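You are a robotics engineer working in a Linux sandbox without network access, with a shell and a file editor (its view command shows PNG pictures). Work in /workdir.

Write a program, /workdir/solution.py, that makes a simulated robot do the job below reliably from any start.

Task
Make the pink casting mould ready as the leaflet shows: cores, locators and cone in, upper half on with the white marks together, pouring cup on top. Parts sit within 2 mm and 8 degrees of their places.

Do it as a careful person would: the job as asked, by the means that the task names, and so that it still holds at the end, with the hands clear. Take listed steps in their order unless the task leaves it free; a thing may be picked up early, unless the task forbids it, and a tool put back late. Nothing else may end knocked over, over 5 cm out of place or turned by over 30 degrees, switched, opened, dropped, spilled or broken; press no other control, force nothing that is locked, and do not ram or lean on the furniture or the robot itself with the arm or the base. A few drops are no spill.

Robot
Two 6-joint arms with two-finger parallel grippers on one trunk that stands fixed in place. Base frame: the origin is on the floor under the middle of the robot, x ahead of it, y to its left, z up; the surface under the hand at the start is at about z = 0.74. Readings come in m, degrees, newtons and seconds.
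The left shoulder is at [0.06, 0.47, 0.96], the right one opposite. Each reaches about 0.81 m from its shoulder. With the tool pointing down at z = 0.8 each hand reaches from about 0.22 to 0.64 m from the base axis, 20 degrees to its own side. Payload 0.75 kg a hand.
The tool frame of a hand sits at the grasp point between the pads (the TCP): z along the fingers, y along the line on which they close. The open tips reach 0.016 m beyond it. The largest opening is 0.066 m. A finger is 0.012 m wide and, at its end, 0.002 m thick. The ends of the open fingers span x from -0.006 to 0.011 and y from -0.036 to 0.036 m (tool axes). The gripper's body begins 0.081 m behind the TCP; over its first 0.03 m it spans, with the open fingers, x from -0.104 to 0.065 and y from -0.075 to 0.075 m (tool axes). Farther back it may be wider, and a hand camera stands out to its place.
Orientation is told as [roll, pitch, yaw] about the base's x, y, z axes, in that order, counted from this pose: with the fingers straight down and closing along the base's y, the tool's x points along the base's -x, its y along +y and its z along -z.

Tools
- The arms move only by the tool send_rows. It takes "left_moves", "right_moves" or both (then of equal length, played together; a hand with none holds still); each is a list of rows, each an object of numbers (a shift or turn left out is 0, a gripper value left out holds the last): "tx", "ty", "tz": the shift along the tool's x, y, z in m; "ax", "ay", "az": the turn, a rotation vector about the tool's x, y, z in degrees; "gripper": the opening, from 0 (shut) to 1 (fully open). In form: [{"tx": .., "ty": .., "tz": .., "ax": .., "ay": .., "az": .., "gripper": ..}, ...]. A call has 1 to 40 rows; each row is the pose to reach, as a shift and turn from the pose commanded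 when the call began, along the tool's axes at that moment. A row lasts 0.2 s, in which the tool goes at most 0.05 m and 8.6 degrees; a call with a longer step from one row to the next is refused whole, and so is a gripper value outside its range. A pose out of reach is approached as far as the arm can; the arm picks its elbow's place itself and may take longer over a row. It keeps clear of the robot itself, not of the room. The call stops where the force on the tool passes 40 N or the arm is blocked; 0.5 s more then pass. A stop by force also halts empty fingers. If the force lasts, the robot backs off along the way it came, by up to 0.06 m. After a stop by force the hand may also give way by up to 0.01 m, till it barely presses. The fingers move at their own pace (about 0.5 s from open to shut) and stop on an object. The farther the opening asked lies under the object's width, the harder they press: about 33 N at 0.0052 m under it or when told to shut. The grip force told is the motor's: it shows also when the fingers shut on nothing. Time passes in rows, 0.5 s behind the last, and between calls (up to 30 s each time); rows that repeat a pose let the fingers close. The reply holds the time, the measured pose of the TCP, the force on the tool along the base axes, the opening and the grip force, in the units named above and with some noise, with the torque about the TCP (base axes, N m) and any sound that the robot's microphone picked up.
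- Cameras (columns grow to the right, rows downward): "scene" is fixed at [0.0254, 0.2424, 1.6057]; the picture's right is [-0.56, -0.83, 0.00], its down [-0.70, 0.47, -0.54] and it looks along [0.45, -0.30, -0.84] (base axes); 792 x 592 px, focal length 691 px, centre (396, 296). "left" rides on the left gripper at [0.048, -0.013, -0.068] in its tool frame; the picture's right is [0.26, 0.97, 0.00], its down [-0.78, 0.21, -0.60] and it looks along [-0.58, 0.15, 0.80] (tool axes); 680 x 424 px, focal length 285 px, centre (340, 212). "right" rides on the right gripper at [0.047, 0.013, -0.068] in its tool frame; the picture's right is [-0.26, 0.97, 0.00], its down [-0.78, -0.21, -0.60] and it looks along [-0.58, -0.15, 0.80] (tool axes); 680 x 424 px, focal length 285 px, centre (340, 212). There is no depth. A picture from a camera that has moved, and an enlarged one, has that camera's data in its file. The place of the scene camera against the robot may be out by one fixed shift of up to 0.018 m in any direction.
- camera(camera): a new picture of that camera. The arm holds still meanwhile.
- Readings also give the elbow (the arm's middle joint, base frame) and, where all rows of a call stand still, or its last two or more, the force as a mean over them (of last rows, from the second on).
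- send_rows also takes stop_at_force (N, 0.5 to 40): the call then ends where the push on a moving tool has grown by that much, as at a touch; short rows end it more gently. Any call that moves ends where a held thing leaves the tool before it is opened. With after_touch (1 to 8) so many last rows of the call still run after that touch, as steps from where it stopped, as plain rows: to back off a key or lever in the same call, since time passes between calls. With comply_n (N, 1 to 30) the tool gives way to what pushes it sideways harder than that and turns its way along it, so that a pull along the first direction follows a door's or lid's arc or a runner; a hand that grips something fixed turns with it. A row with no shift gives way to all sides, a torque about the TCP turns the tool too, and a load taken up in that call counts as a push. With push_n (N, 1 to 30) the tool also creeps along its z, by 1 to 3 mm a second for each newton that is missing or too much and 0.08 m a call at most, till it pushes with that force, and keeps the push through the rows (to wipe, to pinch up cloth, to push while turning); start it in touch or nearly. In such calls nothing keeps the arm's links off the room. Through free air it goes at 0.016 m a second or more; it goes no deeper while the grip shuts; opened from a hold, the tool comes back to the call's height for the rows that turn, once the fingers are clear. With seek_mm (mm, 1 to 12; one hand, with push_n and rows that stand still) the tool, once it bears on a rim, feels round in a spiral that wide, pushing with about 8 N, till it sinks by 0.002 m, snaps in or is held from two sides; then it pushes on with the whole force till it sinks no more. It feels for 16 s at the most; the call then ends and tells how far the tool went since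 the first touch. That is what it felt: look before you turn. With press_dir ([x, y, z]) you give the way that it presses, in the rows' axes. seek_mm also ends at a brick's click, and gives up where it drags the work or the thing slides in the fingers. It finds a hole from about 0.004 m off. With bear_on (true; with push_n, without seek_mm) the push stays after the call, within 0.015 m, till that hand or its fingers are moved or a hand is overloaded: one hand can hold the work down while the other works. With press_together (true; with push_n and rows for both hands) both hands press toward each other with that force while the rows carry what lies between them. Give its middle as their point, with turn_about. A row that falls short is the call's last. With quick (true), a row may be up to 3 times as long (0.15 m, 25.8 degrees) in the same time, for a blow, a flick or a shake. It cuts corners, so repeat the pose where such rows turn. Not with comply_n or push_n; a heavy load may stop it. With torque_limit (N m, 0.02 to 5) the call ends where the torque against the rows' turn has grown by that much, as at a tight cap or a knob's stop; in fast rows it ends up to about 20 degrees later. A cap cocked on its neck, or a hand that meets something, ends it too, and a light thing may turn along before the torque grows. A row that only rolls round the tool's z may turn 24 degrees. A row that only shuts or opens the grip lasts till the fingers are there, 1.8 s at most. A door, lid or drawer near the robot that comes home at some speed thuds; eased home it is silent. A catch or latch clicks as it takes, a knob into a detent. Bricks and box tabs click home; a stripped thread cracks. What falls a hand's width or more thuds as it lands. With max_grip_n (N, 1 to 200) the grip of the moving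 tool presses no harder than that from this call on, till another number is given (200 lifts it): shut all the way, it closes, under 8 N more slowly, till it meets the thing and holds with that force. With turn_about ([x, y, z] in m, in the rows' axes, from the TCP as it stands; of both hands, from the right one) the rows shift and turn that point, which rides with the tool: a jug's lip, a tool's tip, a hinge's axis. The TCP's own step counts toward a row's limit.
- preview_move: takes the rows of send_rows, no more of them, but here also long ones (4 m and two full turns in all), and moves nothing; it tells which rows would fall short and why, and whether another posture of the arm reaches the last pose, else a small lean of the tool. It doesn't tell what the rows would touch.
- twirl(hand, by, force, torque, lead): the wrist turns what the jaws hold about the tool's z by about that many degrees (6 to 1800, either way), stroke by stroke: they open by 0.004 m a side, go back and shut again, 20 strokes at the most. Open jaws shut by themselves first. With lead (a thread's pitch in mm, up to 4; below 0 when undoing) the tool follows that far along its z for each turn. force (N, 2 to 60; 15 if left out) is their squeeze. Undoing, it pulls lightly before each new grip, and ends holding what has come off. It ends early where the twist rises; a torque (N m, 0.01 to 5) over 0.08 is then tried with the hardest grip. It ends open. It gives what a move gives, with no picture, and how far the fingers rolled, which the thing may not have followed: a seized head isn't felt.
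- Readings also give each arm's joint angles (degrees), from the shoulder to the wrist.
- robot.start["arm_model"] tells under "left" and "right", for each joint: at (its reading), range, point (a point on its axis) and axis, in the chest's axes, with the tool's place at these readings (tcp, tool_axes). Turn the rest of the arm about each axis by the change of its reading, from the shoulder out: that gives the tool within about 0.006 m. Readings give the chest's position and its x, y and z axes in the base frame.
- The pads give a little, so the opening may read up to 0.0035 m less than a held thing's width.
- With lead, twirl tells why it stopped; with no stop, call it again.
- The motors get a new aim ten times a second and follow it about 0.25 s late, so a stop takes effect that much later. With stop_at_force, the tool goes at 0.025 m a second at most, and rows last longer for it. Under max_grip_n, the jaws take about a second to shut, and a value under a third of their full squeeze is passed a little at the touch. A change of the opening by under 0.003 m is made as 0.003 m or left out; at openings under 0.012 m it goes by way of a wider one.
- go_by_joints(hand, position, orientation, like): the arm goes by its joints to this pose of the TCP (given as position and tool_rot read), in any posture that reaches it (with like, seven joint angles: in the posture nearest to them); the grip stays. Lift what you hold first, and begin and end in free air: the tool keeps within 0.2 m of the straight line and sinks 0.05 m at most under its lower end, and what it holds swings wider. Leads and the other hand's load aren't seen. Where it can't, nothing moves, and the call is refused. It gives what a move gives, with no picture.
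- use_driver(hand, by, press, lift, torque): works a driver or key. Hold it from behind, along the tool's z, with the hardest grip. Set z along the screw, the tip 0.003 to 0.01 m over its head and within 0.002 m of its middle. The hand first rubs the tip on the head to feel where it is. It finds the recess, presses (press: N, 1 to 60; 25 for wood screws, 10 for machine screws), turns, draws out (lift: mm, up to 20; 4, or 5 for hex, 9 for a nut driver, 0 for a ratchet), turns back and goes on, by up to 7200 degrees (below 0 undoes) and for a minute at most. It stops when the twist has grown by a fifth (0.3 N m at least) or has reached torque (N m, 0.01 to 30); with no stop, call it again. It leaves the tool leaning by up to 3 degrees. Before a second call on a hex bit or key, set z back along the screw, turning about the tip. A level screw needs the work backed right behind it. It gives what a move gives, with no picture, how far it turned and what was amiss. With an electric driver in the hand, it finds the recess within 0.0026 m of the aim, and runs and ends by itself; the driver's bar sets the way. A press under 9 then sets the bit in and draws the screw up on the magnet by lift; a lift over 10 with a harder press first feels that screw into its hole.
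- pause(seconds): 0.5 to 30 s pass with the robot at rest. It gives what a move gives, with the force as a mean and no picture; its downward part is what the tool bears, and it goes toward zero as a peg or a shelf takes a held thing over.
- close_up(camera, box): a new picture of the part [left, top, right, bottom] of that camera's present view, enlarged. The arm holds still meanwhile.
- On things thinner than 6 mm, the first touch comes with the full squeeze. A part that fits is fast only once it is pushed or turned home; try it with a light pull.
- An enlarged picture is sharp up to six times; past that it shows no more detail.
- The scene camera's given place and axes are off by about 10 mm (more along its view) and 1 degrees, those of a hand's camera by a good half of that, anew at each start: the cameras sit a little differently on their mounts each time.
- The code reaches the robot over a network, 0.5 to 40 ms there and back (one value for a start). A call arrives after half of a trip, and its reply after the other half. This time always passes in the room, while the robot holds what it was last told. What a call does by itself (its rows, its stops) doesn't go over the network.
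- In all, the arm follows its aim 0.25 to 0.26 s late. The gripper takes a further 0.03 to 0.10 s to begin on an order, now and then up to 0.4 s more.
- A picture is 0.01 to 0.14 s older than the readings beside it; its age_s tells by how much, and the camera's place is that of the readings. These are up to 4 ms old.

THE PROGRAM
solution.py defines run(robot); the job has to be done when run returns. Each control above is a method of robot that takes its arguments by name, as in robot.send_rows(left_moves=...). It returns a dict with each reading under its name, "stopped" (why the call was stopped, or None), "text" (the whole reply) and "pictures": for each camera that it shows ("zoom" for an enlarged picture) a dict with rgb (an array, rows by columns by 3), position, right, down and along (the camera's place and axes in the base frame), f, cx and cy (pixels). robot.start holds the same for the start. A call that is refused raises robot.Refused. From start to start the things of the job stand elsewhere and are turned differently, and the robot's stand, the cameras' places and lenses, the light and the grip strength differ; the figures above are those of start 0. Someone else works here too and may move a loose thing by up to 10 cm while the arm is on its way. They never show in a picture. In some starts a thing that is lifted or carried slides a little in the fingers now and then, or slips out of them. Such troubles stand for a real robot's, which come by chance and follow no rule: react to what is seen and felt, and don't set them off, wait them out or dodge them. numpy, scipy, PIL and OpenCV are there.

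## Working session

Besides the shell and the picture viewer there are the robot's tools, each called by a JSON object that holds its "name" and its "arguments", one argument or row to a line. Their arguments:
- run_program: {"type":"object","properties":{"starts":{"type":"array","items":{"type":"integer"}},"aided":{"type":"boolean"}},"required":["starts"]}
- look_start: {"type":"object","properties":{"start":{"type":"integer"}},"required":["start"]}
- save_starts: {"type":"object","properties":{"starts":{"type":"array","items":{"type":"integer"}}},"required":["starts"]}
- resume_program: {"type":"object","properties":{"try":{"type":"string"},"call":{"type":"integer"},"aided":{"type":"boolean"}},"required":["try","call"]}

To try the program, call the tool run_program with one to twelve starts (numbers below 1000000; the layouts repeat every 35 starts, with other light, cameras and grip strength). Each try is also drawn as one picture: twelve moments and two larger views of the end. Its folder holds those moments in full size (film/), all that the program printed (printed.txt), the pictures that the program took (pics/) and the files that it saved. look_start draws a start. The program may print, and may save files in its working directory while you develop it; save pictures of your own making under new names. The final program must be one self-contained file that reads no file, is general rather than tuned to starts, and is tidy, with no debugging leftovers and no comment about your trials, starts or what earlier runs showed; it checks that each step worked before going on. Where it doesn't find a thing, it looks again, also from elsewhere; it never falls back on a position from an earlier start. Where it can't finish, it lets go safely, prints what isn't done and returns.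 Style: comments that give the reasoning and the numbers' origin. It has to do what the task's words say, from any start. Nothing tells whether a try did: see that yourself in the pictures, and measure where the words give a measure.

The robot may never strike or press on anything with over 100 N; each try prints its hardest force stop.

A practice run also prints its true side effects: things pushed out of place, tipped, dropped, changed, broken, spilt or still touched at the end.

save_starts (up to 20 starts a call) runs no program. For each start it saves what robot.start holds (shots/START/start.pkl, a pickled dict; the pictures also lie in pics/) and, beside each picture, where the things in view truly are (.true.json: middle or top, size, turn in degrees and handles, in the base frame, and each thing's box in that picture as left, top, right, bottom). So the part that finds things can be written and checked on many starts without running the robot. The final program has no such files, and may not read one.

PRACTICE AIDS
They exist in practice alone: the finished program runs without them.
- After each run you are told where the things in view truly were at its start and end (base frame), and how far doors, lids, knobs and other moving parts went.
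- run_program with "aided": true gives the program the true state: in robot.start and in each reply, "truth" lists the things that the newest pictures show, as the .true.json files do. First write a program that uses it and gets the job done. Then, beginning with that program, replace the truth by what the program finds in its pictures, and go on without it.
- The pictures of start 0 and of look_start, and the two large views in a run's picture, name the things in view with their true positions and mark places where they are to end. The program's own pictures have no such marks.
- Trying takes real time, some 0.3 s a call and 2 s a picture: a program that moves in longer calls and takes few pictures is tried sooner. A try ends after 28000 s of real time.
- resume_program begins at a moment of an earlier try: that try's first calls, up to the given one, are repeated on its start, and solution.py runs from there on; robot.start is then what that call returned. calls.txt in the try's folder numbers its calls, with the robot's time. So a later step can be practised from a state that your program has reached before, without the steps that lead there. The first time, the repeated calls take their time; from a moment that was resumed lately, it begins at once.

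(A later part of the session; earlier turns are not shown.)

```bash
cd /workdir && cat src/e_space.py src/f_plan.py
```

```text
# ---------------------------------------------------------------------------
# The bench, mapped from above in cells of 2 mm
# ---------------------------------------------------------------------------

MAP_CORNER = np.array([0.0, -800.0])
MAP_POINTS = np.dstack([*np.meshgrid(np.arange(0, 1000, 2.0), np.arange(-800, 800, 2.0)),
                        np.zeros((800, 500))])
BOARD_CORNERS = np.array([[-120, -335, 0], [120, -335, 0], [120, 335, 0], [-120, 335, 0.0]])
# The wooden ring for the cup, in the board's frame.
CUP_RING = np.array([70, 280, 14]) + 21 * level(np.arange(0, 360, 20.0))
CLOTH_TOP, LEAFLET_TOP = 800.0, 1000.0


def cells_of(points):
    return ((np.asarray(points)[..., :2] - MAP_CORNER) / 2).round().astype(np.int32)


def cells_near(point, radius):
    return length((MAP_POINTS - point)[..., :2]) < radius


def mapped(view, image, height):
    """The picture laid out on the map at this height; zero beyond 50 degrees from plumb."""
    pixels = view.pixels(MAP_POINTS + [0, 0, height]).astype(np.float32)
    laid = cv2.remap(image, pixels, None, cv2.INTER_NEAREST)
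    laid[~cells_near(view.eye, 1.2 * (view.eye[Z] - height))] = 0
    return laid


def small(mask, area):
    """The patches of a map's mask that are under so many square millimetres."""
    _, numbers, stats, _ = cv2.connectedComponentsWithStats(mask.astype(np.uint8))
    return mask & (4 * stats[:, cv2.CC_STAT_AREA] < area)[numbers]


class HeightMap:
    """How high things stand."""

    def __init__(self, heights):
        self.heights = np.array(heights, np.float32)

    def add(self, corners, margin=0.0):
        """Raise the ground under the hull of these points to the highest of them."""
        mask = np.zeros(self.heights.shape, np.uint8)
        hull = cv2.convexHull(cells_of(corners))
        cv2.fillConvexPoly(mask, hull, 1)
        if margin >= 2:
            cv2.polylines(mask, [hull], True, 1, int(margin))
        np.maximum(self.heights, np.float32(corners[:, Z].max()), out=self.heights, where=mask > 0)

    def at(self, points):
        cells = cells_of(points).clip(0, [499, 799])
        return self.heights[cells[..., 1], cells[..., 0]]

    def clearance(self, hands, points):
        """For each pose of the hand, how far its lowest point stays above what is under it."""
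        placed = carry(hands, points)
        return (placed[..., Z] - self.at(placed)).min(-1)


def find_board(views):
    """The frame of the board, which lies square on the bench, from the edges that lie in wood."""
    edges, counts = np.zeros((2, 800, 500), np.float32)
    for view in views:
        wood = shrunk(mapped(view, colours(view), BOARD_TOP) == WOOD, 2.5)
        shades = np.log(mapped(view, blurred(view.rgb, 0.8), BOARD_TOP).astype(np.float32) + 20)
        along_y, along_x = ((slope**2).sum(-1) for slope in np.gradient(shades, axis=(0, 1)))
        edges += wood * (along_x - along_y) / (blurred(along_x + along_y, 2.5) + 0.03**2)
        counts += wood
    template = np.zeros((336, 121), np.float32)
    template[:, [0, -1]], template[[0, -1]] = 1, -1
    scores = cv2.matchTemplate(edges / (counts + 1), template, cv2.TM_CCORR)
    column, row = cv2.minMaxLoc(scores)[3]
    return shift_to(MAP_POINTS[row, column] - BOARD_CORNERS[0] + [0, 0, BOARD_TOP])


class Bench:
    """What the wide pictures have shown: bare wood, things in the way, and likely parts."""

    def __init__(self):
        self.board = None
        self.wood, self.bare = np.zeros((2, 800, 500), bool)
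        self.cloth_votes, self.part_votes = np.zeros((2, 800, 500), np.float32)
        self.upper_half_at = None
        # Till it is mapped, all is taken to be as high as the cup, with the leaflet at the back.
        self.fixed = self.with_robot(np.where(MAP_POINTS[..., X] > 690, LEAFLET_TOP, CLOTH_TOP))

    @staticmethod
    def with_robot(heights):
        """The plate that carries the arms ends at x = 185 and z = 815; the arms shun it too."""
        return np.where(MAP_POINTS[..., X] < 200, np.maximum(heights, 830), heights)

    def take_in(self, views, mould):
        """Update the map from these views, in which the known parts are masked."""
        odd, pink, seen = np.zeros((3, 800, 500), np.float32)
        for view in views:
            labels = colours(view)
            on_table = mapped(view, labels, 746)
            self.wood |= on_table == WOOD
            self.cloth_votes += 2.0 * np.isin(on_table, (BRASS, OTHER)) - (on_table != UNSEEN)
            # For a part that lies on it, the lower half with its white mark is just more ground.
            on_mould = view.cover(carry(mould @ shift(z=-MOULD_THICKNESS), HALF_CORNERS), 1) > 0
            mark = np.vstack([WHITE_MARK, WHITE_MARK + [12, 0, -MOULD_THICKNESS]])
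            on_mark = view.cover(carry(mould, mark), 2 * view.scale(origin(mould))) > 0
            labels[on_mould & (labels == PINK) | on_mark & (labels != UNSEEN)] = WOOD
            laid = mapped(view, labels, 762)
            # Paper and cloth are pale and large; a cone's top is 700 mm2 and the cup 3000 at most.
            pale = small(np.isin(laid, (WHITE, PINK, BRASS)), 1500) & (laid != PINK)
            patches = small(opened(pale | np.isin(laid, (DARK, GREY, OTHER)), 1.25), 5000)
            shown = shrunk(laid != UNSEEN, 3.5)
            odd += patches & shown
            pink += (laid == PINK) & shown
            seen += shown
        self.note_halves(mould, pink / (seen + 0.5))
        self.bare = self.wood & ~small(self.wood, 50000)
        if self.board is None:
            self.board = find_board(views)
        self.fixed = self.with_robot(self.standing())
        amid_wood = ((blurred(self.bare.astype(np.float32), 15) - 0.35) / 0.35).clip(0, 1)
        self.part_votes = blurred(odd, 1.5) / (blurred(seen, 1.5) + 1) * amid_wood

    def note_halves(self, mould, pink):
        """Find the upper half roughly. What is under the halves counts as wood."""
        disc = cv2.resize(DISC_PICTURE, (101, 101), interpolation=cv2.INTER_AREA)
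        _, share, _, (column, row) = cv2.minMaxLoc(cv2.filter2D(pink, -1, disc / disc.sum()))
        self.upper_half_at = MAP_POINTS[row, column] + [0, 0, MOULD_TOP] if share > 0.35 else None
        for middle in (origin(mould), self.upper_half_at):
            if middle is not None:
                self.wood |= cells_near(middle, MOULD_RADIUS + 6)

    def standing(self):
        """Heights of the board and of all that is wider than the cup and never showed wood."""
        x, y, _ = np.moveaxis(MAP_POINTS - origin(self.board), -1, 0)
        things = grown(shrunk(~self.bare, 18), 20) & ~self.bare & (x > x[self.bare].min() + 15)
        tall = grown(things & (blurred(self.cloth_votes, 8) <= 0) & (x > 125), 1)
        # Behind the board stands the leaflet, which leans back by 30 degrees; then comes a bin.
        foot = cv2.erode(np.where(tall, x, 999).min(1, keepdims=True), np.ones((25, 1)))
        slope = np.where(y < 260, (TABLE_TOP + 4 + 1.8 * (x - foot)).clip(max=LEAFLET_TOP), LEAFLET_TOP)
        ground = HeightMap(np.select([tall, things], [slope, CLOTH_TOP], TABLE_TOP))
        ground.add(carry(self.board, BOARD_CORNERS), 2)
        ground.add(carry(self.board, CUP_RING), 3)
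        return ground.heights

    def likely_parts(self, least):
        """Points with at least these votes for a part, the best first."""
        votes, points = self.part_votes.copy(), []
        while votes.max() > least and len(points) < 30:
            points.append(MAP_POINTS[np.unravel_index(votes.argmax(), votes.shape)] + [0, 0, 762])
            votes[cells_near(points[-1], 17)] = 0
        return points

    def dismiss(self, point, radius):
        self.part_votes[cells_near(point, radius)] = 0

    def free_spots(self, ground):
        """Points to set a part down on: flat, bare for 34 mm around, and well apart."""
        spots = []
        for height in (BOARD_TOP, TABLE_TOP):
            room = shrunk(self.bare & (ground.heights == height), 17)
            for point in MAP_POINTS[::5, ::5][room[::5, ::5]] + [0, 0, height]:
                near = abs(point[Y]) < 330 and point[X] < 600
                if near and all(length(point - spot) > 65 for spot in spots):
                    spots.append(point)
        return np.array(spots).reshape(-1, 3)


# ---------------------------------------------------------------------------
# Keeping the hand clear
# ---------------------------------------------------------------------------

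DOWN = np.array([0, 0, -1.0])


def hand_points(gap):
    """Points on the fingers, the camera and the gripper's body, in the hand's frame."""
    points = []
    for side in (-1, 1):
        for back in (1e-3, 5, 10, 16, 24, 34, 46, 60, 78):
            ring = finger(side, gap, back)[0]
            points += [ring, (ring + np.roll(ring, 1, 0)) / 2]
    # The robot's description gives the body's extent; the camera is a 36 mm cube at its place.
    points.append(np.stack(grid(np.linspace(-45, 62, 6), np.linspace(-75, 75, 9), [-97]), -1))
    points.append(np.stack(grid([30, 45, 60], np.linspace(-32, 32, 5), [-78]), -1))
    points.append(np.stack(grid([-107, -85, -65], [-30, -10, 10, 30], [-110, -135]), -1))
    return np.concatenate(points)


def strain(angles, slack=0.0):
    """A cost that grows as a posture nears a joint's limit; infinite within `slack` of it."""
    room = np.minimum(angles - LOWEST_ANGLES, HIGHEST_ANGLES - angles)
    cost = (((15 - room).clip(0) / 15)**2).sum(-1)
    return np.where((room > slack).all(-1), cost, np.inf)


def travel(arm, hand, ground, gap=None, held=None, margin=18.0):
    """Go to a pose by the joints, which avoids the wrist's singularity, lifted where needed."""
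    goal = arm.angles_for(hand)
    points = np.concatenate([hand_points(arm.gap), hand_points(arm.gap if gap is None else gap)])
    if held is not None:
        points = np.concatenate([points, held])
    points = np.concatenate([points + offset for offset in np.r_[np.eye(3), -np.eye(3)] * [5, 5, 0]])
    step = step_between(arm.hand, hand)
    count = int(max(length(step[:3]) / 8, abs(goal - arm.angles).max() / 2)) + 2
    hands = arm.calibration.hand(arm.side, np.linspace(arm.angles, goal, count))
    room = ground.clearance(hands, points)
    lifts = (np.minimum(margin, np.linspace(room[0], room[-1], count)) - room).clip(0)
    # A ramp of 8 mm a step on both sides of each lift keeps the way smooth.
    apart = abs(np.arange(count) - np.arange(count)[:, None])
    lifts = (lifts - 8 * (apart - 1).clip(0)).max(1).clip(0)
    path = arm.angles_for(shift(z=lifts) @ hands)
    pace = 3 if held is None else 2
    kept = np.r_[np.arange(0 if lifts[0] > 2 else 1, count - 1)[::pace], count - 1]
    arm.follow(np.vstack([path[kept], goal]) if lifts[-1] > 0 else path[kept], gap)
    # Friction explains a degree at most. More means that the robot has altered the command.
    if abs(arm.angles - goal).max() > 2.5:
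        arm.restate_aim()
        arm.follow(goal[None])


def viewpoints(arm, target, distance, ground):
    """Poses that show the target just ahead of the fingertips: hands, sight lines and costs."""
    yaws, pitches = grid(np.arange(0, 360, 15.0), np.arange(-30, 61, 10.0))
    hands = hand_frame(np.zeros(3), yaws, pitches)
    sights = hands[:, :3, :3] @ unit([8, 0, 0] - origin(arm.mount))
    hands = shift_to(target - distance * sights - hands[:, :3, :3] @ origin(arm.mount)) @ hands
    angles = arm.angles_for(hands)
    costs = strain(angles) + abs(angles - arm.angles).max(1) / 200
    room = np.min([ground.clearance(shift(x, y) @ hands, hand_points(WIDEST_GAP))
                   for x, y in ((8, 0), (-8, 0), (0, 8), (0, -8))], 0)
    return hands, sights, np.where(room > 12, costs, np.inf)


# ---------------------------------------------------------------------------
# Planning. A part goes from one pose to another if one arm can hold it in the
# same way at both. Where it can't go straight to its seat (it lies on its side,
# or only the other arm reaches the seat), it is set down and taken anew.
# ---------------------------------------------------------------------------

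REGRASP_COST = 6.0


class Holds:
    """The ways to hold a kind of part: hand frames in the part's frame."""

    def __init__(self, kind):
        yaws, pitches = grid(np.arange(0, 360, 10.0), np.arange(-180, 180, 5.0))
        hands = hand_frame([0, 0, kind.grip_height], yaws, pitches)
        self.costs = np.zeros(len(hands))
        if kind is UPPER:
            # The camera sees the white mark between the fingers up to 40 degrees to either side.
            self.costs = np.select([abs(pitches) > 40, abs(wrapped(yaws)) > 30], [np.inf, 1.5])
        # Holds of a round part that differ only in yaw are the same hold.
        self.groups = np.arange(len(hands)) if kind.keyed else np.arange(len(hands)) % 72
        self.on_tip = np.zeros(len(hands), bool)
        if kind is DROP:
            # Its facets lie flat on the pads at 10 and 30 degrees; beyond, a pad meets the tip.
            askew = abs(wrapped(2 * yaws)) / 2
            self.on_tip = askew > 30
            self.costs = np.select([self.on_tip, askew % 20 == 0], [2.0, 0.4], askew / 100)
            # Taken by its two ends it can be rolled to a side on which it is easier to take.
            sides, rolls = grid([-90.0, 90.0], np.arange(0, 360, 10.0))
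            ends = shift(-1.5, 0, 11) @ about(Z, rolls) @ about(X, sides)
            hands = np.concatenate([hands, ends])
            self.costs = np.r_[self.costs, np.zeros(len(ends))]
            self.on_tip = np.r_[self.on_tip, np.zeros(len(ends), bool)]
            self.groups = np.arange(len(hands))
        gripped = kind.solid.corners[kind.solid.corners[:, Z] > 30 * (kind is UPPER) - 1]
        across = carry(inverse(hands), gripped)[..., Y]
        self.widths = np.ptp(across, axis=1)
        # The tips reach 2.5 mm past the part's axis, so that the pads bear on it, not their ends.
        self.hands = hands @ shift(0, (across.max(1) + across.min(1)) / 2, 2.5)


HOLDS = {kind: Holds(kind) for kind in LEAFLET_ORDER}


def opening_for(width):
    return np.minimum(width + 11, WIDEST_GAP)


def pose_costs(arm, hands, gap, ground, slack):
    """How awkward these poses of the hand are; infinite where out of reach or too near a thing."""
    tilts = 180 - lean(hands)
    costs = strain(arm.angles_for(hands), max(slack, 0)) + (tilts / 35)**2 + (hands[:, Z, Y] / 0.2)**2
    good = np.flatnonzero(np.isfinite(costs))
    costs[good] += strain(arm.angles_for(shift(z=35) @ hands[good])) / 4
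    points = hand_points(gap)
    tips = points[:, Z] > -20
    for chunk in np.array_split(good, len(good) // 2000 + 1):
        placed = carry(hands[chunk], points)
        room = placed[..., Z] - ground.at(placed)
        body = room[:, ~tips].min(1, initial=99)
        blocked = (room[:, tips].min(1, initial=99) < slack / 2 - 1.5) | (body < 3 + slack)
        costs[chunk] += np.where(blocked, np.inf, ((22 - body).clip(0) / 10)**2)
    return costs


def graded_costs(arm, hands, widths, ground, slack):
    """The pose costs for hands that are each opened for a grip of its own width."""
    costs, gaps = np.zeros(len(hands)), 2 * np.round(opening_for(widths) / 2)
    for gap in np.unique(gaps):
        costs[gaps == gap] = pose_costs(arm, hands[gaps == gap], gap, ground, slack)
    return costs


def hold_costs(arm, kind, frames, ground):
    """The cost of each hold at each of these poses of the part."""
    holds = HOLDS[kind]
    up = frames[:, Z, :3]
    usable = ((up @ holds.hands[:, :3, Z].T < -np.cos(np.radians(53)))
              & (abs(up @ holds.hands[:, :3, Y].T) < np.sin(np.radians(22))) & np.isfinite(holds.costs))
    # A pad can take a drop core's tip only if that points well up from the table.
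    usable &= ~holds.on_tip | (up[:, [X]] < -0.3) | (abs(up[:, [Z]]) > 0.9)
    which, how = np.nonzero(usable)
    costs = np.full(usable.shape, np.inf, np.float32)
    # 3 mm and degrees are kept in hand, as the part will not sit quite as planned.
    costs[which, how] = graded_costs(arm, frames[which] @ holds.hands[how], holds.widths[how], ground, 3)
    return costs + holds.costs


def by_group(kind, costs):
    return costs if kind.keyed else costs.reshape(len(costs), -1, 72).min(1)


def variants(kind, frame):
    """The frames that describe the same pose; a round part is spun so that its y is level."""
    if not kind.keyed:
        frame = frame @ about(Z, heading(-frame[Z, :3]))
    return np.array([frame, kind.flipped(frame)] if kind.two_ended else [frame])


def plan_transfer(arms, kind, frame, seats, spots, ground):
    """The first step of the cheapest way to one of the seats, or None.

    Gives the arm, the hand's pose, the grip's width, the part's frame as it is meant to be held,
    the poses at which to put it (the seats first) and the cost that is left from each.
    """
    starts = variants(kind, frame)
    takes = [hold_costs(arm, kind, starts, ground) for arm in arms]
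    targets, left = np.array(seats), np.zeros(len(seats))
    puts = [by_group(kind, hold_costs(arm, kind, targets, ground)) for arm in arms]

    def onward():
        return [(put + left[:, None]).min(0) for put in puts]

    def totals():
        return np.array([take + rest[HOLDS[kind].groups] for take, rest in zip(takes, onward())])

    # Ways with a stop are only worked out while they might be cheaper than the best so far.
    for number, (tip, spin) in enumerate(kind.rests):
        if totals().min() < REGRASP_COST * (2.5 if number else 1) or not len(spots):
            break
        spot, yaw = grid(np.arange(len(spots)), np.arange(0, 360, 30.0 if tip or kind.keyed else 360))
        stages = kind.resting(spots[spot], yaw, tip, spin)
        puts = [np.vstack([put, by_group(kind, hold_costs(arm, kind, stages, ground))])
                for arm, put in zip(arms, puts)]
        targets, left = np.concatenate([targets, stages]), np.r_[left, np.full(len(stages), np.inf)]
        for _ in range(3):
            via = np.min([(put + rest).min(1) for put, rest in zip(puts, onward())], 0)
            left = np.minimum(left, via + REGRASP_COST)
    costs = totals()
    if not np.isfinite(costs.min()):
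        return None
    arm, start, hold = np.unravel_index(costs.argmin(), costs.shape)
    hand = starts[start] @ HOLDS[kind].hands[hold]
    return arms[arm], hand, HOLDS[kind].widths[hold], starts[start], targets, left


def plan_pinch(arms, kind, frame, ground):
    """A hold, square or not, on a part that no proper one reaches: arm, hand and width, or None.

    It serves to bring the part nearer. At need the margins for the ground are used up.
    """
    point = carry(frame, np.array([kind.middle if kind.two_ended else [0, 0, kind.grip_height]]))[0]
    hands = hand_frame(point, *grid(np.arange(0, 360, 5.0), np.arange(-50, 51, 2.5)))
    across = carry(inverse(hands) @ frame, kind.solid.corners)[..., Y]
    widths = np.ptp(across, axis=1)
    hands = hands @ shift(0, (across.max(1) + across.min(1)) / 2, 2.5)
    askew = abs(hands[:, :3, Y] @ frame[:3, Z])
    for slack in (2, -1, -4):
        costs = np.array([graded_costs(arm, hands, widths, ground, slack) + 4 * askew for arm in arms])
        costs[:, widths > WIDEST_GAP - 5] = np.inf
        arm, best = np.unravel_index(costs.argmin(), costs.shape)
        if np.isfinite(costs[arm, best]):
            return arms[arm], hands[best], widths[best]
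    return None


def plan_put(arm, kind, held, targets, left, ground):
    """The best target for the part as it truly sits in the hand: its number and pose, or None."""
    spins = about(Z, np.zeros(1) if kind.keyed else np.arange(0, 360, 5.0))
    which, spin = grid(np.flatnonzero(np.isfinite(left)), np.arange(len(spins)))
    frames = targets[which] @ spins[spin]
    hands = frames @ inverse(held)
    usable = (lean(hands) > 122) & (abs(hands[:, Z, Y]) < np.sin(np.radians(28)))
    which, frames, hands = which[usable], frames[usable], hands[usable]
    costs = pose_costs(arm, hands, opening_for(arm.gap), ground, 0) + left[which]
    costs += abs(arm.angles_for(hands) - arm.angles).max(1, initial=0) / 400
    if not np.isfinite(costs).any():
        return None
    return which[costs.argmin()], frames[costs.argmin()]
```

```bash
cd /workdir && cat src/g_scene.py
```

```text
# ---------------------------------------------------------------------------
# Looking: what is known of the bench, and how it is kept up to date
# ---------------------------------------------------------------------------

# Each hand looks over its own half of the bench; one picture covers 400 mm from 300 mm up.
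SURVEY_POINTS = [np.array([x, y, BOARD_TOP]) for row, y in enumerate((300, 110, -80, -300))
                 for x in (280, 430, 580)[::1 if row % 2 else -1]]
# An outline on the wood's grain alone scores about 0.15, a polished part 0.45 or more.
LEAST_SCORE = 0.28


class GivenUp(Exception):
    """The job can't be finished."""


class Part:
    def __init__(self, kind, frame):
        self.kind, self.frame = kind, frame

    def carried_by(self, frame):
        return Part(self.kind, frame @ self.frame)

    @property
    def middle(self):
        return carry(self.frame, self.kind.middle[None])[0]

    @property
    def corners(self):
        return carry(self.frame, self.kind.solid.corners)

    @property
    def blocks(self):
        return [carry(self.frame, block) for block in self.kind.blocks]

    def misfit(self, frame):
        """How far its foot, its top or its pointed side lies from where that frame has them."""
        kind = self.kind
        points = np.array([[0, 0, 0], [0, 0, kind.height], [-kind.radius * kind.keyed, 0, 0]])
        return length(carry(variants(kind, self.frame), points) - carry(frame, points)).max(1).min()

    def settled(self):
        """The part put exactly into the resting pose, and on the surface, that it is near to."""
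        rest, frame = self.kind.rest_of(self.frame), self.frame
        if rest is None:
            return self
        turn = (rest - lean(frame)) * level(heading(frame[:3, Z]) + 90)
        middle = shift_to(self.kind.middle)
        part = Part(self.kind, nudged(frame @ middle, np.r_[0, 0, 0, turn]) @ inverse(middle))
        drops = np.array([TABLE_TOP, BOARD_TOP, MOULD_TOP]) - part.corners[:, Z].min()
        drop = drops[abs(drops).argmin()]
        return part.carried_by(shift(z=drop)) if abs(drop) < 4 else self


class Scene:
    def __init__(self, robot):
        self.calibration, self.bench = Calibration(), Bench()
        self.arms = [Arm(robot, side, self.calibration) for side in ("right", "left")]
        self.unparked = list(self.arms)
        self.mould_found = False
        # Loose parts are given in the base's frame, seated ones in the lower half's.
        self.loose, self.seated = [], []
        self.chance = np.random.default_rng(0)

    @property
    def mould(self):
        return self.calibration.mould()

    @property
    def closed(self):
        return not self.empty_seats(UPPER)

    def parts(self):
        return self.loose + [part.carried_by(self.mould) for part in self.seated]

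    def empty_seats(self, kind):
        return [seat for seat in kind.seats
                if all(length(origin(seat) - origin(part.frame)) > 1 for part in self.seated)]

    def lying_about(self, kind):
        return [part for part in self.loose if part.kind is kind]

    def missing(self, kind):
        return max(len(self.empty_seats(kind)) - len(self.lying_about(kind)), 0)

    def ground(self, without=None):
        ground = HeightMap(self.bench.fixed)
        if self.mould_found:
            ground.add(carry(self.mould @ shift(z=-MOULD_THICKNESS), HALF_CORNERS))
        for part in self.parts():
            if part is not without:
                for block in part.blocks:
                    ground.add(block, 2)
        return ground

    def high_ground(self):
        """The ground for an empty hand that looks about: an unknown part may stand anywhere."""
        return HeightMap(np.maximum(self.ground().heights, 790))

    def park(self, arm):
        beside = hand_frame([380, 0.95 * SHOULDERS[arm.side][Y], 1000], 0.0, 0.0)
        travel(arm, beside, self.high_ground(), WIDEST_GAP)
        self.unparked.remove(arm)

    def use(self, arm):
        """Only one arm is over the bench at a time."""
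        for other in list(self.unparked):
            if other is not arm:
                self.park(other)
        self.unparked = [arm]

    def arm_for(self, point):
        return min(self.arms, key=lambda arm: length(point - SHOULDERS[arm.side])
                   - 50 * (arm in self.unparked))

    def look_at(self, arm, point, distance, slant, others=(), postures=()):
        """Bring the camera to see the point, some degrees from plumb and unlike these other
        views and postures. False if the arm can't."""
        self.use(arm)
        ground = self.high_ground()
        hands, sights, costs = viewpoints(arm, point, distance, ground)
        costs += ((angle_between(sights, DOWN) - slant) / 27)**2
        for view in others:
            costs += ((60 - angle_between(sights, point - view.eye)).clip(0) / 20)**2
        for angles in postures:
            costs += 3 * np.exp(-(length(arm.angles_for(hands) - angles) / 70)**2)
        # A little chance keeps a repeated look from being the very same.
        costs += self.chance.uniform(0, 0.3, len(costs))
        if np.isfinite(costs).any():
            travel(arm, hands[costs.argmin()], ground, WIDEST_GAP)
        return np.isfinite(costs).any()

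    @staticmethod
    def mask(view, parts):
        for part in parts:
            for block in part.blocks:
                view.hide(block, 1.5 * view.scale(part.middle))
        return view

    def sight_mould(self, arm, view):
        """The lower half's frame as this view shows it, or None. Corrects the calibration."""
        found, free, before = None, view.free.copy(), arm.hand
        if self.mould_found:
            self.mask(view, [part.carried_by(self.mould) for part in self.seated])
            found = track_engraving(view, match_engraving(view, self.mould, 20, (-3, 0, 3)))
            view.free = free
        # A heavy load bends the arm more than its model knows, so such a sight teaches nothing.
        if not (found and (arm.load or self.calibration.learn(arm.side, arm.angles, *found))):
            found = find_lower_half(view)
            if not found:
                return None
            self.calibration.release_mould(found[0])
            self.calibration.learn(arm.side, arm.angles, *found)
            self.mould_found = True
        view.place = arm.hand @ inverse(before) @ view.place
        return arm.hand @ inverse(before) @ found[0]

    def find_mould(self):
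        """Look for the lower half where it was last, or else from the bench's middle outwards."""
        first = origin(self.mould) if self.mould_found else np.array([440, -40, MOULD_TOP])
        for point in [first, *sorted(SURVEY_POINTS, key=lambda point: length(point - first))]:
            arm = self.arm_for(point)
            if self.look_at(arm, point, 300, 0) and self.sight_mould(arm, arm.picture()) is not None:
                return
        raise GivenUp("the lower half can't be found")

    def find_mount(self, arm):
        """The black fingertips may stand before something dark; then try over the bare board."""
        found = [arm.find_mount()]
        for point in SURVEY_POINTS[4:8]:
            if found[-1][0] < 0.8 and self.look_at(arm, point, 220, 20):
                found.append(arm.find_mount())
        arm.mount = max(found, key=lambda fit: fit[0])[1]

    def calibrate(self, arm):
        """Five sights of the lower half from unlike postures bring the model to about 0.5 mm."""
        postures = []
        for distance in (280, 200, 260, 200, 170, 300, 240, 200, 260):
            if len(postures) < 5 and self.look_at(arm, origin(self.mould), distance, 15,
                                                  postures=postures):
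                if self.sight_mould(arm, arm.picture()) is not None:
                    postures.append(arm.angles)
        if len(postures) < 3:
            self.find_mould()

    def prepare(self):
        for arm in self.arms:
            arm.restate_aim()
        for arm in self.arms:
            self.find_mount(arm)
        self.find_mould()
        for arm in self.arms:
            self.calibrate(arm)
        self.survey(SURVEY_POINTS)

    def survey(self, points, least=0.25):
        """Map the bench around these points, and examine what may be a missing part."""
        views = []
        for point in points:
            arm = self.arm_for(point)
            if self.look_at(arm, point, 300, 0):
                views.append(arm.picture())
                if not self.closed and length(point - origin(self.mould)) < 150:
                    self.sight_mould(arm, views[-1])
        self.bench.take_in([self.mask(view, self.parts()) for view in views], self.mould)
        if self.missing(UPPER) and self.bench.upper_half_at is not None:
            self.examine_upper_half(self.bench.upper_half_at)
        while True:
            count = sum(self.missing(kind) for kind in LEAFLET_ORDER if kind is not UPPER)
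            points = self.bench.likely_parts(least)[:count]
            if not points:
                return
            self.examine(min(points, key=lambda point: length(point - origin(self.unparked[0].hand))))

    def search(self, kind, last_seen=None):
        """Look for a missing part: where it was last seen, then all over, each time less choosy."""
        if last_seen is not None and self.missing(kind):
            ring = last_seen * [1, 1, 0] + [0, 0, BOARD_TOP] + 70 * level(np.arange(0, 360, 90.0))
            self.survey(ring.clip([280, -330, 0], [580, 330, BOARD_TOP]))
        for least in (0.25, 0.18, 0.12):
            if self.missing(kind):
                self.survey(SURVEY_POINTS + self.chance.uniform(-40, 40, (12, 3)) * [1, 1, 0], least)

    def examine(self, point):
        """See from two sides what lies at the point, and note it if it is a part."""
        self.bench.dismiss(point, 17)
        arm, patches = self.arm_for(point), []
        for _ in range(3):
            if len(patches) < 2 and self.look_at(arm, point, 170, 32, [seen.view for seen in patches]):
                patch = Patch(self.mask(arm.picture(point, 100), self.parts()), point)
                if not patch.area and not patches:
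                    return
                if patch.area:
                    patches.append(patch)
                    point = meeting_point(patches, point)
        kind, frame, score = recognise(patches, point) if len(patches) == 2 else (None, None, 0)
        if score > LEAST_SCORE:
            part = Part(kind, frame).settled()
            self.bench.dismiss(part.middle, 2 * kind.radius)
            self.note(part)

    def note(self, part):
        self.loose = [other for other in self.loose if length(other.middle - part.middle) > 10]
        for seat in self.empty_seats(part.kind):
            if part.misfit(self.mould @ seat) < 2:
                return self.seated.append(Part(part.kind, seat))
        self.loose.append(part)

    def examine_upper_half(self, point):
        arm, views = self.arm_for(point), []
        for _ in range(4):
            if self.look_at(arm, point, 260, 30, views):
                views.append(arm.picture(point, 240))
            if len(views) >= 2:
                frame, score = upper_half_near(views, shift_to(point) @ shift(z=-MOULD_THICKNESS), 6)
                frame = turned_to_mark(views, frame)
                if score > LEAST_SCORE and frame is not None:
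                    self.note(Part(UPPER, frame).settled())
                    self.bench.dismiss(point, MOULD_RADIUS)
                    return

    def confirm(self, arm, part):
        """The part as a last look from just above shows it, or None if it has gone."""
        kind, resting = part.kind, part.kind.rest_of(part.frame) is not None
        view = arm.picture() if kind is UPPER else arm.picture(part.middle, 2 * kind.height + 20)
        freedom = spread_of(2, 0.5 if resting else 1.2, 0 if resting else 2,
                            0 if kind is UPPER or lean(part.frame) < 1 and not kind.keyed else 5)
        frame, score = fit_solid(kind.solid, part.frame, [view], freedom, 6, 0.6)
        if kind is not UPPER:
            patch = Patch(view, part.middle)
            score *= patch.area > 0 and patch.share_inside(kind, frame)**0.5
        return Part(kind, frame) if score > LEAST_SCORE else None

    def lose(self, part):
        """The part is not where it was thought to be."""
        self.loose = [other for other in self.loose if other is not part]
        if part.kind is not UPPER:
            self.examine(part.middle)
        self.search(part.kind, part.middle)
```

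```bash
cd /workdir && cat src/h_job.py
```

```text
# ---------------------------------------------------------------------------
# The job
# ---------------------------------------------------------------------------

GRIP_FORCE = 200
UPPER_HALF_MASS = 0.5
# How far over its seat a part that misses its hole comes to rest.
ENTRIES = {CONE: 4, DROP: 10, ROUND: 8, LOCATOR: 6, UPPER: 14, CUP: 14}


def is_seated(part, views):
    """Whether these views, given in the lower half's frame, show the part in its seat."""
    kind, seat = part.kind, part.frame
    solid = Above(kind.solid, ENTRIES[kind] + 1)
    home = fit_solid(solid, seat, views, spread_of(0.3, 0.4, 0.5, kind.keyed), 4, 0.6)
    free = fit_solid(solid, shift(z=3) @ seat, views, spread_of(1, 3, 4, 3 * kind.keyed), 6, 0.6)
    # The freer fit always scores a little better, so it counts only if it does so clearly.
    frame, score = free if free[1] > home[1] + 0.1 else home
    return score > LEAST_SCORE and part.misfit(frame) < 2


class Job:
    def __init__(self, robot):
        self.scene = Scene(robot)
        self.arm = None
        # The part in the hand, in the hand's frame; the grip's width; where it may be set down.
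        self.held, self.width, self.stages = None, 0.0, None
        self.checked = False

    def undone(self):
        return [kind for kind in LEAFLET_ORDER if self.scene.empty_seats(kind)]

    def work(self):
        """Take one step after another; 14 parts need 28 if all goes well."""
        stopped = False
        for _ in range(120):
            try:
                if stopped:
                    self.back_off()
                stopped = False
                if self.scene.bench.board is None:
                    self.scene.prepare()
                elif self.held:
                    self.deliver()
                elif not self.undone():
                    return
                elif self.undone()[0] is UPPER and not self.checked:
                    self.check_open_mould()
                else:
                    self.fetch(self.undone()[0])
            except Blocked:
                stopped = True
        raise GivenUp("too many tries have failed")

    def back_off(self):
        for arm in self.scene.unparked:
            arm.line(shift(z=30) @ arm.hand)
            arm.restate_aim()

    def fetch(self, kind):
        scene = self.scene
        if not scene.lying_about(kind):
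            scene.search(kind)
        seats = [scene.mould @ seat for seat in scene.empty_seats(kind)]
        hand = origin(scene.unparked[0].hand)
        parts = sorted(scene.lying_about(kind), key=lambda part: length(part.middle - hand))
        for part in parts:
            spots = [] if kind is UPPER else scene.bench.free_spots(scene.ground())
            plan = plan_transfer(scene.arms, kind, part.frame, seats, spots, scene.ground(part))
            if plan:
                self.arm, hand, self.width, part.frame, targets, left = plan
                self.stages = targets[len(seats):], left[len(seats):]
                return self.pick(part, hand)
        for part in parts if kind is not UPPER else []:
            plan = plan_pinch(scene.arms, kind, part.frame, scene.ground(part))
            if plan:
                (self.arm, hand, self.width), self.stages = plan, None
                return self.pick(part, hand)
        raise GivenUp(f"no {kind.name} can be found or reached")

    def pick(self, part, hand):
        scene, arm = self.scene, self.arm
        scene.use(arm)
        ground, hold = scene.ground(), inverse(part.frame) @ hand
        # From 40 mm up the part shows between the open fingers.
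        rise = np.clip(10 - ground.clearance(hand, hand_points(WIDEST_GAP)), 40, 70)
        travel(arm, shift(z=rise) @ hand, ground, WIDEST_GAP)
        seen = scene.confirm(arm, part)
        if seen is None:
            return scene.lose(part)
        hand = seen.frame @ hold
        arm.grip(opening_for(self.width))
        arm.line(hand, 7)
        arm.settle(hand, 1.2, 2)
        # The pads centre the part and square it up; the rest of the hand's miss stays.
        miss = step_between(np.eye(4), inverse(arm.hand) @ hand) * [1, 0, 1, 0, 1, 1]
        arm.grip(0, max_grip_n=GRIP_FORCE)
        if not self.gripping():
            self.let_go()
            return scene.lose(part)
        scene.loose.remove(part)
        self.held = Part(part.kind, nudged(np.eye(4), miss) @ inverse(hold))
        arm.load = UPPER_HALF_MASS * (part.kind is UPPER)
        arm.line(shift(z=30) @ arm.hand, 8)

    def gripping(self):
        """The thinnest part is 13 mm across, and the pads give by up to 3.5 mm."""
        return 7 < self.arm.gap < self.width + 3

    def let_go(self):
        arm = self.arm
        arm.follow(arm.angles[None], free=False)
        arm.grip(max(opening_for(self.width), arm.gap + 8))
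        self.held, arm.load = None, 0.0
        arm.line(shift(z=35) @ arm.hand, 8)

    def see_held(self, sunk=-1):
        """Measure how the part sits in the fingers; gives the fit's score."""
        arm, kind = self.arm, self.held.kind
        part, solid = self.held.carried_by(arm.hand), Above(kind.solid, sunk)
        view = arm.picture() if kind is UPPER else arm.picture(part.middle, 1.8 * kind.height)
        (ahead, across, along), up, still = arm.hand[:3, :3].T, part.frame[:3, Z], np.zeros(3)
        slides = [np.r_[ahead, still], np.r_[0.3 * across, still], np.r_[along, still]]
        slides += [np.r_[still, 4 * up]] * (kind is DROP)
        turns = [np.r_[still, 3 * across], np.r_[still, np.cross(across, up)]]
        fits = [fit_solid(solid, part.frame, [view], np.array(slides), 5, 0.6),
                fit_solid(solid, part.frame, [view], 2 * np.array(slides + turns), 7, 0.6)]
        # A swing between the pads hardly changes the outline, so it counts only if it is plain.
        frame, score = fits[int(fits[1][1] > fits[0][1] + 0.05 or kind is UPPER)]
        marked = turned_to_mark([view], frame) if kind is UPPER else None
        if score > LEAST_SCORE:
            self.held = Part(kind, inverse(arm.hand) @ (frame if marked is None else marked))
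        return score

    def hand_for(self, goal, height):
        """The hand's pose that has the held part so high over the goal."""
        return shift(z=height) @ goal @ inverse(self.held.frame)

    def carry_over(self, goal, height):
        travel(self.arm, self.hand_for(goal, height), self.scene.ground(), held=self.held.corners)

    def deliver(self):
        scene, arm, kind = self.scene, self.arm, self.held.kind
        if not self.gripping():
            part, self.held, arm.load = self.held.carried_by(arm.hand), None, 0.0
            return scene.lose(part.carried_by(shift(z=BOARD_TOP + 10 - part.middle[Z])))
        if self.stages is None or self.see_held() < LEAST_SCORE:
            return scene.lose(self.set_aside())
        seats = [scene.mould @ seat for seat in scene.empty_seats(kind)]
        put = plan_put(arm, kind, self.held.frame, np.concatenate([seats, self.stages[0]]),
                       np.r_[np.zeros(len(seats)), self.stages[1]], scene.ground())
        if put is None:
            scene.lose(self.set_aside())
        elif put[0] < len(seats):
            self.insert(inverse(scene.mould) @ put[1])
        else:
            scene.loose.append(self.set_down(put[1]))

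    def set_down(self, goal):
        """Gives the part as it should now stand."""
        arm = self.arm
        self.carry_over(goal, 25)
        if self.stages is not None:
            self.see_held()
        arm.line(self.hand_for(goal, 4), 6)
        arm.line(self.hand_for(goal, -1), 2, free=False)
        part = self.held.carried_by(arm.hand).settled()
        self.let_go()
        return part

    def set_aside(self):
        """Set the part down, turned as it is, on a free spot within easy reach."""
        part, ground = self.held.carried_by(self.arm.hand), self.scene.ground()
        foot = np.r_[part.middle[:2], part.corners[:, Z].min()]
        spots = self.scene.bench.free_spots(ground)
        goals = shift_to(spots - foot) @ part.frame
        costs = pose_costs(self.arm, self.hand_for(goals, 2), opening_for(self.width), ground, 0)
        # Within 480 mm of a shoulder the hand can lean any way.
        far = np.min([length(spots - shoulder) for shoulder in SHOULDERS.values()], 0) - 480
        costs = costs.clip(max=99) + (far.clip(0) / 60)**2 + length(spots - foot) / 300
        return self.set_down(goals[costs.argmin()])

    def see_mould(self):
        """The lower half's frame as it is seen past the held part, or None."""
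        scene, arm = self.scene, self.arm
        view = scene.mask(arm.picture(), [self.held.carried_by(arm.hand)] if self.held else [])
        if not scene.closed:
            return scene.sight_mould(arm, view)
        frame, score = fit_solid(UPPER.solid, scene.mould, [view], spread_of(2, 1, 0), 6, 0.6)
        return frame if score > LEAST_SCORE else None

    def peek_past_upper_half(self, goal):
        """The upper half hides what is under it, so hold it aside to see the lower one."""
        arm, ground = self.arm, self.scene.ground()
        bearings, distances, heights = grid(np.arange(0, 360, 20.0), [90, 130, 170], [70, 110])
        hands = shift_to(distances[:, None] * level(bearings)) @ self.hand_for(goal, heights)
        costs = strain(arm.angles_for(hands)) + distances / 170
        costs[ground.clearance(hands, self.held.corners) < 25] = np.inf
        for number in np.flatnonzero(np.isfinite(costs)):
            view = View(arm.robot.start["pictures"][arm.side], hands[number] @ arm.mount)
            for side in (-1, 1):
                view.hide(carry(hands[number], finger(side, arm.gap, 75).reshape(-1, 3)), 0)
            self.scene.mask(view, [self.held.carried_by(hands[number])])
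            costs[number] -= 4 * view.shows(carry(self.scene.mould, ENGRAVING_EDGES[0])).mean()
        for number in np.argsort(costs)[:3]:
            if np.isfinite(costs[number]):
                travel(arm, hands[number], ground, held=self.held.corners)
                mould = self.see_mould()
                if mould is not None:
                    return mould
        return None

    def insert(self, seat):
        scene, arm, kind = self.scene, self.arm, self.held.kind
        entry, mould = ENTRIES[kind], scene.mould
        if kind is UPPER:
            seen = self.peek_past_upper_half(mould @ seat)
        else:
            # The seated parts stand up to 18 mm over the top.
            self.carry_over(mould @ seat, max(kind.depth, entry) + 22)
            seen = self.see_mould()
        if seen is not None and length(step_between(mould, seen)) > 12:
            return
        mould = mould if seen is None else seen
        if kind is UPPER:
            self.carry_over(mould @ seat, entry + 22)
        for _ in range(6):
            arm.line(self.hand_for(mould @ seat, entry + 5), 5)
            self.see_held()
            seen = None if kind is UPPER else self.see_mould()
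            mould = mould if seen is None else seen
            arm.line(self.hand_for(mould @ seat, entry + 1.5), 2)
            arm.settle(self.hand_for(mould @ seat, entry + 1), 0.5, 3)
            arm.line(self.hand_for(mould @ seat, -1), 2.5, free=False)
            self.see_held(entry if kind is not UPPER else -1)
            if self.height_over(mould @ seat) < min(entry - 2, 3):
                self.let_go()
                return self.check_seat(Part(kind, seat))
        arm.line(self.hand_for(mould @ seat, entry + 22), 5)
        scene.lose(self.set_aside())

    def height_over(self, goal):
        return origin(self.arm.hand @ self.held.frame)[Z] - origin(goal)[Z]

    def check_seat(self, part):
        """Look at the part that has just been let go in its seat."""
        scene, view = self.scene, self.arm.picture()
        scene.seated.append(part)
        if part.kind not in (UPPER, CUP):
            mould = scene.sight_mould(self.arm, view)
            if mould is not None:
                view.place = inverse(mould) @ view.place
                if not is_seated(part, [view]):
                    scene.seated.remove(part)
                    scene.lose(part.carried_by(mould))

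    def check_open_mould(self):
        """Look at all parts from two sides before the upper half hides them."""
        scene, views, seen = self.scene, [], []
        arm = scene.arm_for(origin(scene.mould))
        for _ in range(4):
            if len(views) < 2 and scene.look_at(arm, origin(scene.mould), 250, 35, seen):
                view = arm.picture(origin(scene.mould), 200)
                mould = scene.sight_mould(arm, view)
                if mould is not None:
                    seen.append(copy.copy(view))
                    view.place = inverse(mould) @ view.place
                    views.append(view)
        amiss = [part for part in scene.seated if not is_seated(part, views)]
        scene.seated = [part for part in scene.seated if part not in amiss]
        for part in amiss:
            scene.lose(part.carried_by(scene.mould))
        self.checked = self.undone()[0] is UPPER

    def finish(self):
        if self.held:
            self.set_aside()
        for arm in list(self.scene.unparked):
            self.scene.park(arm)


def run(robot):
    job = Job(robot)
    try:
        job.work()
    except GivenUp as reason:
        print(f"Giving up: {reason}.")
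    job.finish()
    for kind in job.undone():
        print(f"Not done: {len(job.scene.empty_seats(kind))} x {kind.name}")
```

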